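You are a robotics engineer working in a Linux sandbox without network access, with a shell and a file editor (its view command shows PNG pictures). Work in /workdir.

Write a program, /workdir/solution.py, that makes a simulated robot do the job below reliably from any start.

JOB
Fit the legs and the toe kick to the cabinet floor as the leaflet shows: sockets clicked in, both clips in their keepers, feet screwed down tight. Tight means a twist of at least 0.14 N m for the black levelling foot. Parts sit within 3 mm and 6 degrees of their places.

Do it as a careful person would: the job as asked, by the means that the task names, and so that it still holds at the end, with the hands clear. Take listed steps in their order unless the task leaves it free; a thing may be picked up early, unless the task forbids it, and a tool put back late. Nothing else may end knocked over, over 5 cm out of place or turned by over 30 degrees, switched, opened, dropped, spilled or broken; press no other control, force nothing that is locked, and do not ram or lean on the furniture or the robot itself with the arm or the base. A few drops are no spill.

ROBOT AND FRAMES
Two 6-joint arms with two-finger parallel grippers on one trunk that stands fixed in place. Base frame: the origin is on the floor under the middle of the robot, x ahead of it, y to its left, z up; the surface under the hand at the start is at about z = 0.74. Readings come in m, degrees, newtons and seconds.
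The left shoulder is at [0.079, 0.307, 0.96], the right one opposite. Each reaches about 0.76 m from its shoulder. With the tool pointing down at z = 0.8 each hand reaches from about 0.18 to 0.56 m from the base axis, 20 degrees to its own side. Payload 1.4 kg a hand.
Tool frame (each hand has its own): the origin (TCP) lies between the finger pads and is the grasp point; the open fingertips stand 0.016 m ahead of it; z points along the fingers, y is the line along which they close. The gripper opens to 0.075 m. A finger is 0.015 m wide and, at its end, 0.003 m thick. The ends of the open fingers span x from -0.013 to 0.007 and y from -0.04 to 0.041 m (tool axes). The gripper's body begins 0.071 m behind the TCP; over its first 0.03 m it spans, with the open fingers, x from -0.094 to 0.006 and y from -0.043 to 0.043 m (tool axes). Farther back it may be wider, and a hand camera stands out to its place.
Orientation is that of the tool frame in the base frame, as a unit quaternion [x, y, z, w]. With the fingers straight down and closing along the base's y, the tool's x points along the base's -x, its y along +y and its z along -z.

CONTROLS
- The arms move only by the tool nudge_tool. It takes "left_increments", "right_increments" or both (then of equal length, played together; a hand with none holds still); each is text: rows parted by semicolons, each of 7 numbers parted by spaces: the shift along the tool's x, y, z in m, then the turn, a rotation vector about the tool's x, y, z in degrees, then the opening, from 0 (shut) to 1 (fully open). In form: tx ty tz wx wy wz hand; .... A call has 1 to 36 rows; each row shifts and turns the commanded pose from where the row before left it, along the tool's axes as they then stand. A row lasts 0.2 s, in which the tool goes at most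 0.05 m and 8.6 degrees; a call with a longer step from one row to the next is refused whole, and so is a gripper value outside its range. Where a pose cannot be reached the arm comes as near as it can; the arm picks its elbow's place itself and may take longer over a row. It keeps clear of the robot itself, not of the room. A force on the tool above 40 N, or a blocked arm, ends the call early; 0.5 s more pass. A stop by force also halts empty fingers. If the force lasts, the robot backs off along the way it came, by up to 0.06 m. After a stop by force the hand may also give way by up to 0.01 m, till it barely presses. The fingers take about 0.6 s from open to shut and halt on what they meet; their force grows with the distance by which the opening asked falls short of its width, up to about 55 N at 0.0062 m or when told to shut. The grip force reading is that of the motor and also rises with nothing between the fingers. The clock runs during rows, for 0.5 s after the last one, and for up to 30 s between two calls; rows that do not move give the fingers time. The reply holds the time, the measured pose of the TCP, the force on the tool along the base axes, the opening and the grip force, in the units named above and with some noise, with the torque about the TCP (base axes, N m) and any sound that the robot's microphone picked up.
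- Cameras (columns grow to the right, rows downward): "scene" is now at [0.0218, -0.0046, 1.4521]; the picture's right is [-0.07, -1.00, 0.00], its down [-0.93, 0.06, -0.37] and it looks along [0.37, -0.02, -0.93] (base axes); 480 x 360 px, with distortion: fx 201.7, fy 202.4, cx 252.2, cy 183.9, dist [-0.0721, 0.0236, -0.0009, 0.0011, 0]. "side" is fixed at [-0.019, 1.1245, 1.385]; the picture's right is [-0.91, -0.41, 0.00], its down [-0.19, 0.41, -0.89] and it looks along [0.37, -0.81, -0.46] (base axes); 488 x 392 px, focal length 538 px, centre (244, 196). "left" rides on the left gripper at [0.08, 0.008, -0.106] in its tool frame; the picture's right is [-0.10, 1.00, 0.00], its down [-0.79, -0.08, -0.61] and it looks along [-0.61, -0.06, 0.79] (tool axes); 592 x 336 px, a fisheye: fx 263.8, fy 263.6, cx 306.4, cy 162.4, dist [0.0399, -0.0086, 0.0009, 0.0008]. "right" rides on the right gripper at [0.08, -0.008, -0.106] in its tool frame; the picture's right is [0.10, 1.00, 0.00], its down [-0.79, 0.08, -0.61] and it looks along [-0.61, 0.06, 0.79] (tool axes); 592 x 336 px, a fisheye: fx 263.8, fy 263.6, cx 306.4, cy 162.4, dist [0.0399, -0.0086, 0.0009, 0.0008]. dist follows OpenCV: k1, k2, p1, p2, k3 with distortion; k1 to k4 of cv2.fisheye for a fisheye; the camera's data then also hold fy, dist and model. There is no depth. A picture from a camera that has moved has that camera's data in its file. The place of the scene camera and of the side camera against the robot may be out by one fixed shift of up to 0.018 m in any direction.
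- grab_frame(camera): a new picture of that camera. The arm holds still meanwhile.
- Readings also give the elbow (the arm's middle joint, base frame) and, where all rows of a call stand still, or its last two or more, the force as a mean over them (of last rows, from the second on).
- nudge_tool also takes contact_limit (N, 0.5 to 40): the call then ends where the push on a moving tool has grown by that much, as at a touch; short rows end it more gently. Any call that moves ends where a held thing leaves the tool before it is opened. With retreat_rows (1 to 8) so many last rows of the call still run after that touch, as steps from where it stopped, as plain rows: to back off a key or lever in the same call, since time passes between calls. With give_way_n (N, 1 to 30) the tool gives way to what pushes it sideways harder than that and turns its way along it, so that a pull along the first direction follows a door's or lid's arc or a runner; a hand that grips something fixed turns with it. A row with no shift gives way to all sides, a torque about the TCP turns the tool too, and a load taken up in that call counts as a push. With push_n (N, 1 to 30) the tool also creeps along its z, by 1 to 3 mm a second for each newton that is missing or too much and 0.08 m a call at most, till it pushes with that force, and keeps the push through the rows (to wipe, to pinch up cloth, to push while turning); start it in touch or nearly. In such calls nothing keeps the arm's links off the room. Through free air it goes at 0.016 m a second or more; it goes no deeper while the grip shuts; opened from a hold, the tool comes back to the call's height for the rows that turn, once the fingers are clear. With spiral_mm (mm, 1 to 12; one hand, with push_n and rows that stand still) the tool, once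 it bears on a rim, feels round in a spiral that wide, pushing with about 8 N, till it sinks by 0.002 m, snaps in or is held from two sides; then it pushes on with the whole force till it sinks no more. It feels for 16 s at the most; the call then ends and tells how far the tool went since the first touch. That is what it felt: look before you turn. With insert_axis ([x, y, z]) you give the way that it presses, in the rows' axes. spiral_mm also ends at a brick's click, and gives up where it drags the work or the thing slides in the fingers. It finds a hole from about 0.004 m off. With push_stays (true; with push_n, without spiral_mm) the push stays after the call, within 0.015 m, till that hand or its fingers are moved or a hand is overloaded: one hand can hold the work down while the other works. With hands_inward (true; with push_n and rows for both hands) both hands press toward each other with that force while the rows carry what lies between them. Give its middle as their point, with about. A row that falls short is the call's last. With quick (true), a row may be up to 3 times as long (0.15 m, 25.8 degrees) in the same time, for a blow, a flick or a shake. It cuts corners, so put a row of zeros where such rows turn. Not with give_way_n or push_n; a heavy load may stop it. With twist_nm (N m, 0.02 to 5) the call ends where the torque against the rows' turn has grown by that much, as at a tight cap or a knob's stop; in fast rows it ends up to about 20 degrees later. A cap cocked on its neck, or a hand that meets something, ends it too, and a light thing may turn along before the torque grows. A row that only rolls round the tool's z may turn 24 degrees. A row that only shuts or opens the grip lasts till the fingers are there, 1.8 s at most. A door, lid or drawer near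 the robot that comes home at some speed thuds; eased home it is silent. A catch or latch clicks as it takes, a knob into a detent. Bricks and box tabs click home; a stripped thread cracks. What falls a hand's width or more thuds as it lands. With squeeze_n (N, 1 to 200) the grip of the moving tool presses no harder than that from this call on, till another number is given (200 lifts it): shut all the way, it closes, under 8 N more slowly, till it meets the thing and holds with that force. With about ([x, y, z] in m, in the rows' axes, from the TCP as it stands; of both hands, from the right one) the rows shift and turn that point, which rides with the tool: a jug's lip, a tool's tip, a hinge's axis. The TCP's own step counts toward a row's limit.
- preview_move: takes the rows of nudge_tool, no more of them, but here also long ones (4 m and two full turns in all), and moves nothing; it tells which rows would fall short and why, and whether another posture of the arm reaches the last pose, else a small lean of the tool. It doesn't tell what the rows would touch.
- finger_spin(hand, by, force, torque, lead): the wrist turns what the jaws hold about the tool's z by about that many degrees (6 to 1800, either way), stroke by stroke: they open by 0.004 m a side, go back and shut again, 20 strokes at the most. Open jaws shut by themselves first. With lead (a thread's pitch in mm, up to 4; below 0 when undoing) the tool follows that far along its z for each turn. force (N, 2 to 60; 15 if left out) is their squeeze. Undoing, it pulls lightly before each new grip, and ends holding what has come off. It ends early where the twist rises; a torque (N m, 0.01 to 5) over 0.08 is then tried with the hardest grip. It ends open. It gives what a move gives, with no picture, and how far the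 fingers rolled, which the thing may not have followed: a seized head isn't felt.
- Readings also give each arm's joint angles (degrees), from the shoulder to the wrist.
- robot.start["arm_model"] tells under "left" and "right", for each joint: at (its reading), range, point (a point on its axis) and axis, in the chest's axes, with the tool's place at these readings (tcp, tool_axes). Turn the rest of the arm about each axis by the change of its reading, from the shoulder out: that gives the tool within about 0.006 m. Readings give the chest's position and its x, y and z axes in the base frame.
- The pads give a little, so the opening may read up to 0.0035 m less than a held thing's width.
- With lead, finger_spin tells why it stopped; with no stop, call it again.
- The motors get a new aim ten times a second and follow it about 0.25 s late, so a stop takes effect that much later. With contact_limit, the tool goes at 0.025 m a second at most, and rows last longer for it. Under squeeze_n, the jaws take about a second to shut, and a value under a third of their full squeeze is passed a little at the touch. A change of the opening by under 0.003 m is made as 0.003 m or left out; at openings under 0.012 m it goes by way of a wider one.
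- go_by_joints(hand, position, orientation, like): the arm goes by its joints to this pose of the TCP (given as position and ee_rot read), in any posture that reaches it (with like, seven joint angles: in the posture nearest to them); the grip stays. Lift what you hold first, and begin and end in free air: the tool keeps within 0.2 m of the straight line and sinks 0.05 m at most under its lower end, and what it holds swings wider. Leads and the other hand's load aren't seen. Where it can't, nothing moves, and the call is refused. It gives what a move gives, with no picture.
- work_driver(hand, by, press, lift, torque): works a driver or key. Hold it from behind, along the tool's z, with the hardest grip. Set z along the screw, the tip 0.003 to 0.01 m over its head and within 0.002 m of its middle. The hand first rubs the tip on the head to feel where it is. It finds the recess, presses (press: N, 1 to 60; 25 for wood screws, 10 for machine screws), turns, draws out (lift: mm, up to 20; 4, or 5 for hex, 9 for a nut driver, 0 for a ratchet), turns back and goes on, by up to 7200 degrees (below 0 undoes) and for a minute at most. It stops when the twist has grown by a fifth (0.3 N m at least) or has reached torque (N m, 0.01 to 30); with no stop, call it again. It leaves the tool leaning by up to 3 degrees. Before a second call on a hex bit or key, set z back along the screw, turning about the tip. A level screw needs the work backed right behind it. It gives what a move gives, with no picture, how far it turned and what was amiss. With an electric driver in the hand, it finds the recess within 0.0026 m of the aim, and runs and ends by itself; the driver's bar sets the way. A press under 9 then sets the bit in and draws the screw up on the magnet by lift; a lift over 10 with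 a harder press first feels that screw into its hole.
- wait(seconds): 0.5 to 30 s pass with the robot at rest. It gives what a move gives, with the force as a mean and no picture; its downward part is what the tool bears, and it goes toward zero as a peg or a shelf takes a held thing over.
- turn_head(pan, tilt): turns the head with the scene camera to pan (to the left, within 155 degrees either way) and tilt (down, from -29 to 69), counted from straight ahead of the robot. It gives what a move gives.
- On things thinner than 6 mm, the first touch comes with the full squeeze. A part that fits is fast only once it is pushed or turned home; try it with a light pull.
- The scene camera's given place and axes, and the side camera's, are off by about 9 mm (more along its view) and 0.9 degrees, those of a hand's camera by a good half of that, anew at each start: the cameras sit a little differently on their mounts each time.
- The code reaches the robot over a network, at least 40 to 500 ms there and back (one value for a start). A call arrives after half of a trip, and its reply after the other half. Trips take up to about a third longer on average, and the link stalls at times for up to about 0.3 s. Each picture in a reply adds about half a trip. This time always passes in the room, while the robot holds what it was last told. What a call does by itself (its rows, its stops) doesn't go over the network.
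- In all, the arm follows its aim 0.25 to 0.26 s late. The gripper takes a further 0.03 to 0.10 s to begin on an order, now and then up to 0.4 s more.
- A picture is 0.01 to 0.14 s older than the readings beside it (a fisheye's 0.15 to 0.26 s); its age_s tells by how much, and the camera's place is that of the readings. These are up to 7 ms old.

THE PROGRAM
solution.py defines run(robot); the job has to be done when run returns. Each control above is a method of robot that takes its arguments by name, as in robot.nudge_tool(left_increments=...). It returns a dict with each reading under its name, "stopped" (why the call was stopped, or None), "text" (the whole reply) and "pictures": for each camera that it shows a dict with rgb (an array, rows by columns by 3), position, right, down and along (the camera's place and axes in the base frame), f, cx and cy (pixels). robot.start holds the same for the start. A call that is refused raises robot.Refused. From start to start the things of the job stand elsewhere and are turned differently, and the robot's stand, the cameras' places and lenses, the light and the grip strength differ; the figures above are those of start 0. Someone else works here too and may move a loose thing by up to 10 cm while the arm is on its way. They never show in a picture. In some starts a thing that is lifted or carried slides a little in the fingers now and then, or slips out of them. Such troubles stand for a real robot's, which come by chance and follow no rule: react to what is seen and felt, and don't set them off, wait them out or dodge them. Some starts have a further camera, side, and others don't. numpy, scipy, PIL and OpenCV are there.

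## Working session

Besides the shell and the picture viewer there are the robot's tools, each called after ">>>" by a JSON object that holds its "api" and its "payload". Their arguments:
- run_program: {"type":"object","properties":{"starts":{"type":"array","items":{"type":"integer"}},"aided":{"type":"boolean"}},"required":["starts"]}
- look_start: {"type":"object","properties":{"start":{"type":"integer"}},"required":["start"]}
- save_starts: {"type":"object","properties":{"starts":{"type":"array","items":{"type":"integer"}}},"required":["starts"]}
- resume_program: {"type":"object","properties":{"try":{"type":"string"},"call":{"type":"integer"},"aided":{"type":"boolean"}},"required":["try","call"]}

Start 0 reads:
t: 0.0
left_position: [0.2961, 0.4004, 0.9568]
left_ee_rot: [-0.005, 1.0, 0.002, -0.005]
left_force: [0.6, 0.4, 1.2]
left_ft_torque: [0.01, 0.0, -0.02]
left_gripper_width: 0.075
left_grasp_force: 0.0
left_joint angles: [-19.6, 6.2, 0.0, 103.4, 70.8, 90.4, -19.0]
left_elbow: [0.1059, 0.3159, 1.2219]
right_position: [0.3411, -0.3068, 0.9594]
right_ee_rot: [-0.005, 1.0, 0.002, -0.002]
right_force: [-0.9, 0.5, -0.2]
right_ft_torque: [0.01, -0.02, 0.02]
right_gripper_width: 0.075
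right_grasp_force: 0.0
right_joint angles: [-1.2, 11.9, 0.0, 96.1, 72.2, 89.8, -1.8]
right_elbow: [0.134, -0.3021, 1.2179]
chest position: [0.0, 0.0001, 0.96]
chest axes: [[1.0, -0.0002, 0.0], [0.0002, 1.0, 0.0], [0.0, 0.0, 1.0]]
head pan, tilt: [-3.8, 68.2]
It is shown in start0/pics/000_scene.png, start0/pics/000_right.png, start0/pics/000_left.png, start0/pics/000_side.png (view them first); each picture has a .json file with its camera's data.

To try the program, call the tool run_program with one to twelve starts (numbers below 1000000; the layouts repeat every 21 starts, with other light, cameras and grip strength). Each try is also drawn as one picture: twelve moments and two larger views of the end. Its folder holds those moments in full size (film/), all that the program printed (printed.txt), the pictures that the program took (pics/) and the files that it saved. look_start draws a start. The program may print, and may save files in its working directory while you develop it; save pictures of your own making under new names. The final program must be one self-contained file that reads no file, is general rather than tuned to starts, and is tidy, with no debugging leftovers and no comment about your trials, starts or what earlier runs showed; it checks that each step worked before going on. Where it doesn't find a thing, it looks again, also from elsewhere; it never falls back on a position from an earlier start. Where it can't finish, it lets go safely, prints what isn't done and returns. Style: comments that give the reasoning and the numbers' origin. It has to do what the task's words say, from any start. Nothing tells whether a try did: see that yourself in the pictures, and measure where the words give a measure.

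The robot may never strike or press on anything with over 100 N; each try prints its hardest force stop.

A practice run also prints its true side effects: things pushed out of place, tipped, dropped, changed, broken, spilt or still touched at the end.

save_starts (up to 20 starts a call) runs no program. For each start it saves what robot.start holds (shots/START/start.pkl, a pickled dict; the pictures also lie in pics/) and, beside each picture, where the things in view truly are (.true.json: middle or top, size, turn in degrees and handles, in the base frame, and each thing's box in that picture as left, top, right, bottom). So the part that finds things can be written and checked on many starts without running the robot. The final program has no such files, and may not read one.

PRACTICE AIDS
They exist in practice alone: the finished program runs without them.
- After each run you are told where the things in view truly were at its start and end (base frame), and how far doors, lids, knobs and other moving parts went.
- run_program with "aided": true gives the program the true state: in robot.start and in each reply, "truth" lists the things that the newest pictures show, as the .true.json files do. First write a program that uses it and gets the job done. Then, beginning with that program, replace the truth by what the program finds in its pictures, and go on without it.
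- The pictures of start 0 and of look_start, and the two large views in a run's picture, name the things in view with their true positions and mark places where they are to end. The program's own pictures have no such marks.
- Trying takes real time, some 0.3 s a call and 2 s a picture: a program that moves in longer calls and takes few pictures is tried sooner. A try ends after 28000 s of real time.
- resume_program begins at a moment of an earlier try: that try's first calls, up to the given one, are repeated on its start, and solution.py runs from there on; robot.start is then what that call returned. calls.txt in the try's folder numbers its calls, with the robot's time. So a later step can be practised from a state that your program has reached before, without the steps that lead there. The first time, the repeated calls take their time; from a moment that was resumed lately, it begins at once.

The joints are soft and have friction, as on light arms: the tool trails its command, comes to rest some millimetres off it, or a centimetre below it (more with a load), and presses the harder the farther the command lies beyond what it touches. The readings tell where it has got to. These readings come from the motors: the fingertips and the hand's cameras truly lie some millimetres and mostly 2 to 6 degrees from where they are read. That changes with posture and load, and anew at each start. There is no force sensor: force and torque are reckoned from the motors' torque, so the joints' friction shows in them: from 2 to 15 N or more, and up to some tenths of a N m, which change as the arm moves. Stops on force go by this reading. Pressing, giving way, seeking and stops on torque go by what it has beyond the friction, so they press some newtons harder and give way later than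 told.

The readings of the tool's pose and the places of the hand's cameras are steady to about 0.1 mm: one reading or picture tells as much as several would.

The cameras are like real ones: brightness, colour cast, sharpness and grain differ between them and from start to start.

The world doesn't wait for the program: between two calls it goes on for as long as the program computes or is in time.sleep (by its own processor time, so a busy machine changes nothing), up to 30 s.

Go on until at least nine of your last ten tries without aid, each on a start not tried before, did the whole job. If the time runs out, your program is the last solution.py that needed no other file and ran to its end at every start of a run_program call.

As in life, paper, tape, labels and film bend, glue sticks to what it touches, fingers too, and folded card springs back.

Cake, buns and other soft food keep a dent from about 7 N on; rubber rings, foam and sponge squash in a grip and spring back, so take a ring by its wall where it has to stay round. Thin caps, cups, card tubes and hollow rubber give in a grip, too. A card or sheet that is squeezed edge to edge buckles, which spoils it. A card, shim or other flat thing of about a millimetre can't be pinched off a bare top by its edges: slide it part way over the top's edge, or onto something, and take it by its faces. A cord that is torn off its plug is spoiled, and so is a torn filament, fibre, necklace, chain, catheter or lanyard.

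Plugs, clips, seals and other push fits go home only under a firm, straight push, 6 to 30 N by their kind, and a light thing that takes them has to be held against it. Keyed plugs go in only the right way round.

```bash
cd /workdir; ls -laR . | head -60; nproc; free -g; python3 -c "import cv2, numpy, scipy; print(cv2.__version__, numpy.__version__, scipy.__version__)"
```

```text
.:
total 16
drwxr-xr-x  4 agent agent 4096 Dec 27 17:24 .
drwxr-xr-x 22 root  root  4096 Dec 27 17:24 ..
drwxr-xr-x  2 agent agent 4096 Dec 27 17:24 pics
drwxr-xr-x  3 agent agent 4096 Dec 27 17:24 start0

./pics:
total 8
drwxr-xr-x 2 agent agent 4096 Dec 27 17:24 .
drwxr-xr-x 4 agent agent 4096 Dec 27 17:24 ..

./start0:
total 12
drwxr-xr-x 3 agent agent 4096 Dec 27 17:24 .
drwxr-xr-x 4 agent agent 4096 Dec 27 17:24 ..
drwxr-xr-x 2 agent agent 4096 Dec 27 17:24 pics

./start0/pics:
total 1124
drwxr-xr-x 2 agent agent   4096 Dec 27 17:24 .
drwxr-xr-x 3 agent agent   4096 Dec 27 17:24 ..
-rw-r--r-- 1 agent agent    274 Jan  1  1970 000_left.json
-rw-r--r-- 1 agent agent 278747 Jan  1  1970 000_left.png
-rw-r--r-- 1 agent agent    269 Jan  1  1970 000_right.json
-rw-r--r-- 1 agent agent 297289 Jan  1  1970 000_right.png
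-rw-r--r-- 1 agent agent    279 Jan  1  1970 000_scene.json
-rw-r--r-- 1 agent agent 256802 Jan  1  1970 000_scene.png
-rw-r--r-- 1 agent agent    197 Jan  1  1970 000_side.json
-rw-r--r-- 1 agent agent 286029 Jan  1  1970 000_side.png
2
               total        used        free      shared  buff/cache   available
Mem:               3           0           3           0           0           3
Swap:              0           0           0
4.12.0 2.3.5 1.16.1
```

View /workdir/start0/pics/000_scene.png

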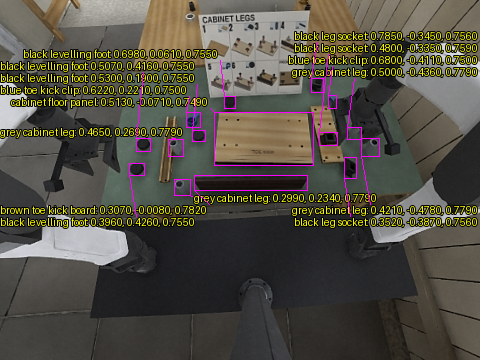

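View /workdir/start0/pics/000_right.png

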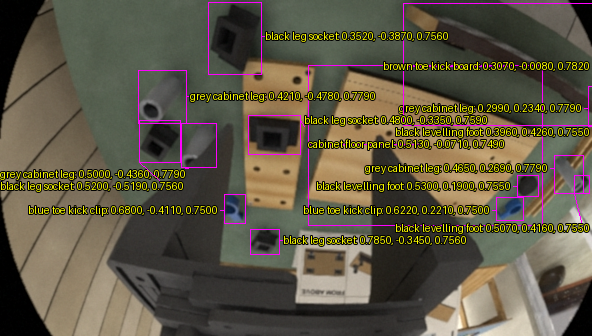

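View /workdir/start0/pics/000_left.png

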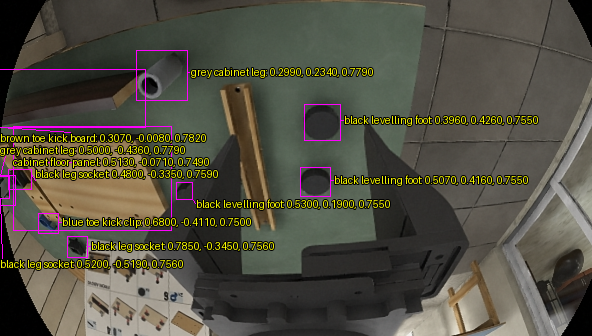

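View /workdir/start0/pics/000_side.png

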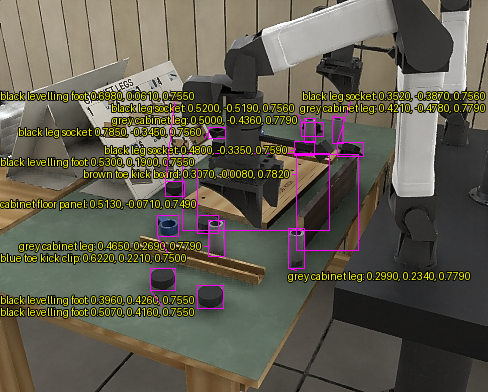

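>>> {"api": "save_starts", "payload": {"starts": [0,1,2,3,4,5,6,7,8,9,10,11,12,13,14,15,16,17,18,19]}}

```text
shots/0: start.pkl, pics/000_scene.true.json, pics/000_right.true.json, pics/000_left.true.json, pics/000_side.true.json
shots/1: start.pkl, pics/000_scene.true.json, pics/000_right.true.json, pics/000_left.true.json, pics/000_side.true.json
shots/2: start.pkl, pics/000_scene.true.json, pics/000_right.true.json, pics/000_left.true.json, pics/000_side.true.json
shots/3: start.pkl, pics/000_scene.true.json, pics/000_right.true.json, pics/000_left.true.json, pics/000_side.true.json
shots/4: start.pkl, pics/000_scene.true.json, pics/000_right.true.json, pics/000_left.true.json, pics/000_side.true.json
shots/5: start.pkl, pics/000_scene.true.json, pics/000_right.true.json, pics/000_left.true.json, pics/000_side.true.json
shots/6: start.pkl, pics/000_scene.true.json, pics/000_right.true.json, pics/000_left.true.json, pics/000_side.true.json
shots/7: start.pkl, pics/000_scene.true.json, pics/000_right.true.json, pics/000_left.true.json, pics/000_side.true.json
shots/8: start.pkl, pics/000_scene.true.json, pics/000_right.true.json, pics/000_left.true.json, pics/000_side.true.json
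shots/9: start.pkl, pics/000_scene.true.json, pics/000_right.true.json, pics/000_left.true.json, pics/000_side.true.json
shots/10: start.pkl, pics/000_scene.true.json, pics/000_right.true.json, pics/000_left.true.json, pics/000_side.true.json
shots/11: start.pkl, pics/000_scene.true.json, pics/000_right.true.json, pics/000_left.true.json, pics/000_side.true.json
shots/12: start.pkl, pics/000_scene.true.json, pics/000_right.true.json, pics/000_left.true.json, pics/000_side.true.json
shots/13: start.pkl, pics/000_scene.true.json, pics/000_right.true.json, pics/000_left.true.json, pics/000_side.true.json
shots/14: start.pkl, pics/000_scene.true.json, pics/000_right.true.json, pics/000_left.true.json, pics/000_side.true.json
shots/15: start.pkl, pics/000_scene.true.json, pics/000_right.true.json, pics/000_left.true.json, pics/000_side.true.json
shots/16: start.pkl, pics/000_scene.true.json, pics/000_right.true.json, pics/000_left.true.json, pics/000_side.true.json
shots/17: start.pkl, pics/000_scene.true.json, pics/000_right.true.json, pics/000_left.true.json, pics/000_side.true.json
shots/18: start.pkl, pics/000_scene.true.json, pics/000_right.true.json, pics/000_left.true.json, pics/000_side.true.json
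shots/19: start.pkl, pics/000_scene.true.json, pics/000_right.true.json, pics/000_left.true.json, pics/000_side.true.json
```

```bash
cd /workdir; cat start0/pics/*.json; ls shots shots/0 shots/0/*
```

```text
{"position": [0.2182, 0.4062, 1.0637], "right": [0.085, 0.9964, 0.0028], "down": [0.7941, -0.0694, 0.6037], "along": [0.6017, -0.0491, -0.7972], "f": 263.8, "cx": 306.4, "cy": 162.4, "fy": 263.6, "dist": [0.0399, -0.0086, 0.0009, 0.0008], "model": "fisheye", "age_s": 0.194}{"position": [0.2632, -0.3167, 1.0664], "right": [-0.1091, 0.994, 0.0043], "down": [0.788, 0.0839, 0.61], "along": [0.6059, 0.07, -0.7924], "f": 263.8, "cx": 306.4, "cy": 162.4, "fy": 263.6, "dist": [0.0399, -0.0086, 0.0009, 0.0008], "model": "fisheye", "age_s": 0.222}{"position": [0.0218, -0.0046, 1.4521], "right": [-0.0671, -0.9977, 0.0], "down": [-0.9267, 0.0623, -0.3706], "along": [0.3698, -0.0249, -0.9288], "f": 201.7, "cx": 252.2, "cy": 183.9, "fy": 202.4, "dist": [-0.0721, 0.0236, -0.0009, 0.0011, 0], "model": "radial", "age_s": 0.024}{"position": [-0.019, 1.1245, 1.385], "right": [-0.9104, -0.4138, 0.0], "down": [-0.1883, 0.4142, -0.8905], "along": [0.3685, -0.8107, -0.455], "f": 538.5, "cx": 244.0, "cy": 196.0, "age_s": 0.033}shots/0/start.pkl

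shots:
0
1
10
11
12
13
14
15
16
17
18
19
2
3
4
5
6
7
8
9

shots/0:
pics
start.pkl

shots/0/pics:
000_left.json
000_left.png
000_left.true.json
000_right.json
000_right.png
000_right.true.json
000_scene.json
000_scene.png
000_scene.true.json
000_side.json
000_side.png
000_side.true.json
```

```bash
cd /workdir; cat shots/0/pics/000_scene.true.json; echo; python3 -c "
import pickle
s=pickle.load(open('shots/0/start.pkl','rb'))
for k,v in s.items():
    if k=='pictures':
        for c,p in v.items(): print(c,{a:(b if a!='rgb' else b.shape) for a,b in p.items()})
    else: print(k,':',v)
"
```

```text
{"time_s": 0.0, "things": [{"name": "cabinet floor panel", "centre": [0.513, -0.071, 0.749], "size": [0.38, 0.24, 0.018], "yaw": -95.0, "tilt": 0, "foot_top_z": [0.74, 0.758], "box": [214, 112, 313, 165]}, {"name": "grey cabinet leg", "centre": [0.465, 0.269, 0.779], "size": [0.032, 0.032, 0.078], "yaw": -39.0, "tilt": 0, "foot_top_z": [0.74, 0.818], "box": [168, 139, 183, 156]}, {"name": "grey cabinet leg", "centre": [0.299, 0.234, 0.779], "size": [0.032, 0.032, 0.078], "yaw": -51.0, "tilt": 0, "foot_top_z": [0.74, 0.818], "box": [174, 179, 190, 195]}, {"name": "grey cabinet leg", "centre": [0.421, -0.478, 0.779], "size": [0.032, 0.032, 0.078], "yaw": -125.0, "tilt": 0, "foot_top_z": [0.74, 0.818], "box": [361, 138, 379, 156]}, {"name": "grey cabinet leg", "centre": [0.5, -0.436, 0.779], "size": [0.032, 0.032, 0.078], "yaw": -87.0, "tilt": 0, "foot_top_z": [0.74, 0.818], "box": [347, 127, 361, 139]}, {"name": "blue toe kick clip", "centre": [0.622, 0.221, 0.75], "size": [0.042, 0.064, 0.02], "yaw": 58.0, "tilt": 0, "foot_top_z": [0.74, 0.76], "box": [186, 112, 200, 127]}, {"name": "blue toe kick clip", "centre": [0.68, -0.411, 0.75], "size": [0.042, 0.064, 0.02], "yaw": 116.0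, "tilt": 0, "foot_top_z": [0.74, 0.76], "box": [328, 95, 336, 108]}, {"name": "brown toe kick board", "centre": [0.307, -0.008, 0.782], "size": [0.38, 0.028, 0.085], "yaw": -93.0, "tilt": 0, "foot_top_z": [0.74, 0.825], "box": [194, 175, 307, 190]}, {"name": "black leg socket", "centre": [0.352, -0.387, 0.756], "size": [0.07, 0.044, 0.033], "yaw": -14.0, "tilt": 31, "foot_top_z": [0.731, 0.781], "box": [344, 157, 356, 178]}, {"name": "black levelling foot", "centre": [0.396, 0.426, 0.755], "size": [0.048, 0.048, 0.031], "yaw": -164.0, "tilt": 0, "foot_top_z": [0.74, 0.771], "box": [129, 163, 144, 175]}, {"name": "black leg socket", "centre": [0.48, -0.335, 0.759], "size": [0.07, 0.044, 0.033], "yaw": -90.0, "tilt": 0, "foot_top_z": [0.743, 0.776], "box": [319, 132, 337, 145]}, {"name": "black levelling foot", "centre": [0.53, 0.19, 0.755], "size": [0.048, 0.048, 0.031], "yaw": 26.0, "tilt": 0, "foot_top_z": [0.74, 0.771], "box": [192, 130, 205, 141]}, {"name": "black leg socket", "centre": [0.52, -0.519, 0.756], "size": [0.07, 0.044, 0.033], "yaw": -37.0, "tilt": 0, "foot_top_z": [0.74, 0.773]}, {"name": "black levelling foot", "centre": [0.507, 0.416, 0.755], "size": [0.048, 0.048, 0.031], "yaw": 15.0, "tilt": 0, "foot_top_z": [0.74, 0.771], "box": [136, 138, 150, 151]}, {"name": "black leg socket", "centre": [0.785, -0.345, 0.756], "size": [0.07, 0.044, 0.033], "yaw": 161.0, "tilt": 0, "foot_top_z": [0.74, 0.773], "box": [311, 78, 323, 92]}, {"name": "black levelling foot", "centre": [0.698, 0.061, 0.755], "size": [0.048, 0.048, 0.031], "yaw": 177.0, "tilt": 0, "foot_top_z": [0.74, 0.771], "box": [224, 96, 235, 108]}]}
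stopped : None
text : t: 0.0
left_position: [0.2961, 0.4004, 0.9568]
left_ee_rot: [-0.005, 1.0, 0.002, -0.005]
left_force: [0.6, 0.4, 1.2]
left_ft_torque: [0.01, 0.0, -0.02]
left_gripper_width: 0.075
left_grasp_force: 0.0
left_joint angles: [-19.6, 6.2, 0.0, 103.4, 70.8, 90.4, -19.0]
left_elbow: [0.1059, 0.3159, 1.2219]
right_position: [0.3411, -0.3068, 0.9594]
right_ee_rot: [-0.005, 1.0, 0.002, -0.002]
right_force: [-0.9, 0.5, -0.2]
right_ft_torque: [0.01, -0.02, 0.02]
right_gripper_width: 0.075
right_grasp_force: 0.0
right_joint angles: [-1.2, 11.9, 0.0, 96.1, 72.2, 89.8, -1.8]
right_elbow: [0.134, -0.3021, 1.2179]
chest position: [0.0, 0.0001, 0.96]
chest axes: [[1.0, -0.0002, 0.0], [0.0002, 1.0, 0.0], [0.0, 0.0, 1.0]]
head pan, tilt: [-3.8, 68.2]
t : 0.0
left_position : [0.2961, 0.4004, 0.9568]
left_ee_rot : [-0.005, 1.0, 0.002, -0.005]
left_force : [0.6, 0.4, 1.2]
left_ft_torque : [0.01, 0.0, -0.02]
left_gripper_width : 0.075
left_grasp_force : 0.0
left_joint angles : [-19.6, 6.2, 0.0, 103.4, 70.8, 90.4, -19.0]
left_elbow : [0.1059, 0.3159, 1.2219]
right_position : [0.3411, -0.3068, 0.9594]
right_ee_rot : [-0.005, 1.0, 0.002, -0.002]
right_force : [-0.9, 0.5, -0.2]
right_ft_torque : [0.01, -0.02, 0.02]
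right_gripper_width : 0.075
right_grasp_force : 0.0
right_joint angles : [-1.2, 11.9, 0.0, 96.1, 72.2, 89.8, -1.8]
right_elbow : [0.134, -0.3021, 1.2179]
chest position : [0.0, 0.0001, 0.96]
chest axes : [[1.0, -0.0002, 0.0], [0.0002, 1.0, 0.0], [0.0, 0.0, 1.0]]
head pan, tilt : [-3.8, 68.2]
scene {'position': array([ 0.0218, -0.0046,  1.4521]), 'right': array([-0.0671, -0.9977,  0.    ]), 'down': array([-0.9267,  0.0623, -0.3706]), 'along': array([ 0.3698, -0.0249, -0.9288]), 'f': 201.7, 'cx': 252.2, 'cy': 183.9, 'fy': 202.4, 'dist': array([-0.0721,  0.0236, -0.0009,  0.0011,  0.    ]), 'model': 'radial', 'age_s': 0.024, 'rgb': (360, 480, 3)}
right {'position': array([ 0.2632, -0.3167,  1.0664]), 'right': array([-0.1091,  0.994 ,  0.0043]), 'down': array([0.788 , 0.0839, 0.61  ]), 'along': array([ 0.6059,  0.07  , -0.7924]), 'f': 263.8, 'cx': 306.4, 'cy': 162.4, 'fy': 263.6, 'dist': array([ 0.0399, -0.0086,  0.0009,  0.0008]), 'model': 'fisheye', 'age_s': 0.222, 'rgb': (336, 592, 3)}
left {'position': array([0.2182, 0.4062, 1.0637]), 'right': array([0.085 , 0.9964, 0.0028]), 'down': array([ 0.7941, -0.0694,  0.6037]), 'along': array([ 0.6017, -0.0491, -0.7972]), 'f': 263.8, 'cx': 306.4, 'cy': 162.4, 'fy': 263.6, 'dist': array([ 0.0399, -0.0086,  0.0009,  0.0008]), 'model': 'fisheye', 'age_s': 0.194, 'rgb': (336, 592, 3)}
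side {'position': array([-0.019 ,  1.1245,  1.385 ]), 'right': array([-0.9104, -0.4138,  0.    ]), 'down': array([-0.1883,  0.4142, -0.8905]), 'along': array([ 0.3685, -0.8107, -0.455 ]), 'f': 538.5, 'cx': 244.0, 'cy': 196.0, 'age_s': 0.033, 'rgb': (392, 488, 3)}
arm_model : {'left': {'at': [-19.58, 6.23, 0.0, 103.41, 70.84, 90.4, -18.96], 'range': [[-148.0, 173.0], [-88.0, 118.0], [0.0, 0.0], [2.0, 175.0], [-88.0, 88.0], [2.0, 178.0], [-118.0, 118.0]], 'point': [[0.06, 0.3, -0.0409], [0.0789, 0.3067, 0.0], [0.0789, 0.3067, 0.0], [0.1059, 0.3163, 0.2624], [0.3423, 0.4004, 0.2366], [0.3789, 0.4134, 0.1623], [0.3413, 0.4003, 0.1273]], 'axis': [[0.0, 0.0, -1.0], [-0.3352, 0.9422, 0.0], [0.0, 0.0, 0.0], [-0.3352, 0.9422, 0.0], [-0.3352, 0.9422, 0.0], [0.9421, 0.3351, -0.0084], [0.0103, -0.0037, 0.9999]], 'slides': [False, False, False, False, False, False, False], 'tcp': [0.296, 0.4003, -0.0032], 'tool_axes': [[-0.9999, -0.0108, 0.0102], [-0.0107, 0.9999, 0.0038], [-0.0103, 0.0037, -0.9999]]}, 'right': {'at': [-1.23, 11.91, 0.0, 96.11, 72.17, 89.78, -1.79], 'range': [[-148.0, 173.0], [-88.0, 118.0], [0.0, 0.0], [2.0, 175.0], [-88.0, 88.0], [2.0, 178.0], [-118.0, 118.0]], 'point': [[0.06, -0.3, -0.0409], [0.08, -0.3004, 0.0], [0.08, -0.3004, 0.0], [0.1345, -0.3016, 0.2583], [0.3859, -0.307, 0.2396], [0.4252, -0.3078, 0.1655], [0.3856, -0.3069, 0.1303]], 'axis': [[0.0, 0.0, 1.0], [0.0215, 0.9998, 0.0], [0.0, 0.0, 0.0], [0.0215, 0.9998, 0.0], [0.0215, 0.9998, 0.0], [-0.9998, 0.0215, 0.0032], [-0.0031, 0.0039, -1.0]], 'slides': [False, False, False, False, False, False, False], 'tcp': [0.3412, -0.3068, -0.0006], 'tool_axes': [[-0.9999, -0.0098, 0.0031], [-0.0098, 0.9999, 0.0039], [-0.0031, 0.0039, -1.0]]}}
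```

>>> {"api": "save_starts", "payload": {"starts": [20,21,22,23]}}

```text
shots/20: start.pkl, pics/000_scene.true.json, pics/000_right.true.json, pics/000_left.true.json, pics/000_side.true.json
shots/21: start.pkl, pics/000_scene.true.json, pics/000_right.true.json, pics/000_left.true.json, pics/000_side.true.json
shots/22: start.pkl, pics/000_scene.true.json, pics/000_right.true.json, pics/000_left.true.json, pics/000_side.true.json
shots/23: start.pkl, pics/000_scene.true.json, pics/000_right.true.json, pics/000_left.true.json, pics/000_side.true.json
```

```bash
cd /workdir; mkdir -p tmp; cat > up.py <<'E'
import sys,cv2
# up.py in out scale [x0 y0 x1 y1]
im=cv2.imread(sys.argv[1]); s=float(sys.argv[3])
if len(sys.argv)>4:
    x0,y0,x1,y1=map(int,sys.argv[4:8]); im=im[y0:y1,x0:x1]
cv2.imwrite(sys.argv[2],cv2.resize(im,None,fx=s,fy=s,interpolation=cv2.INTER_CUBIC))
E
python3 up.py shots/0/pics/000_scene.png tmp/a.png 4 60 0 420 230; python3 up.py shots/0/pics/000_right.png tmp/b.png 2.5;  python3 up.py shots/0/pics/000_left.png tmp/c.png 2.5; python3 up.py shots/0/pics/000_side.png tmp/d.png 2.5
```

```text
(no output)
```

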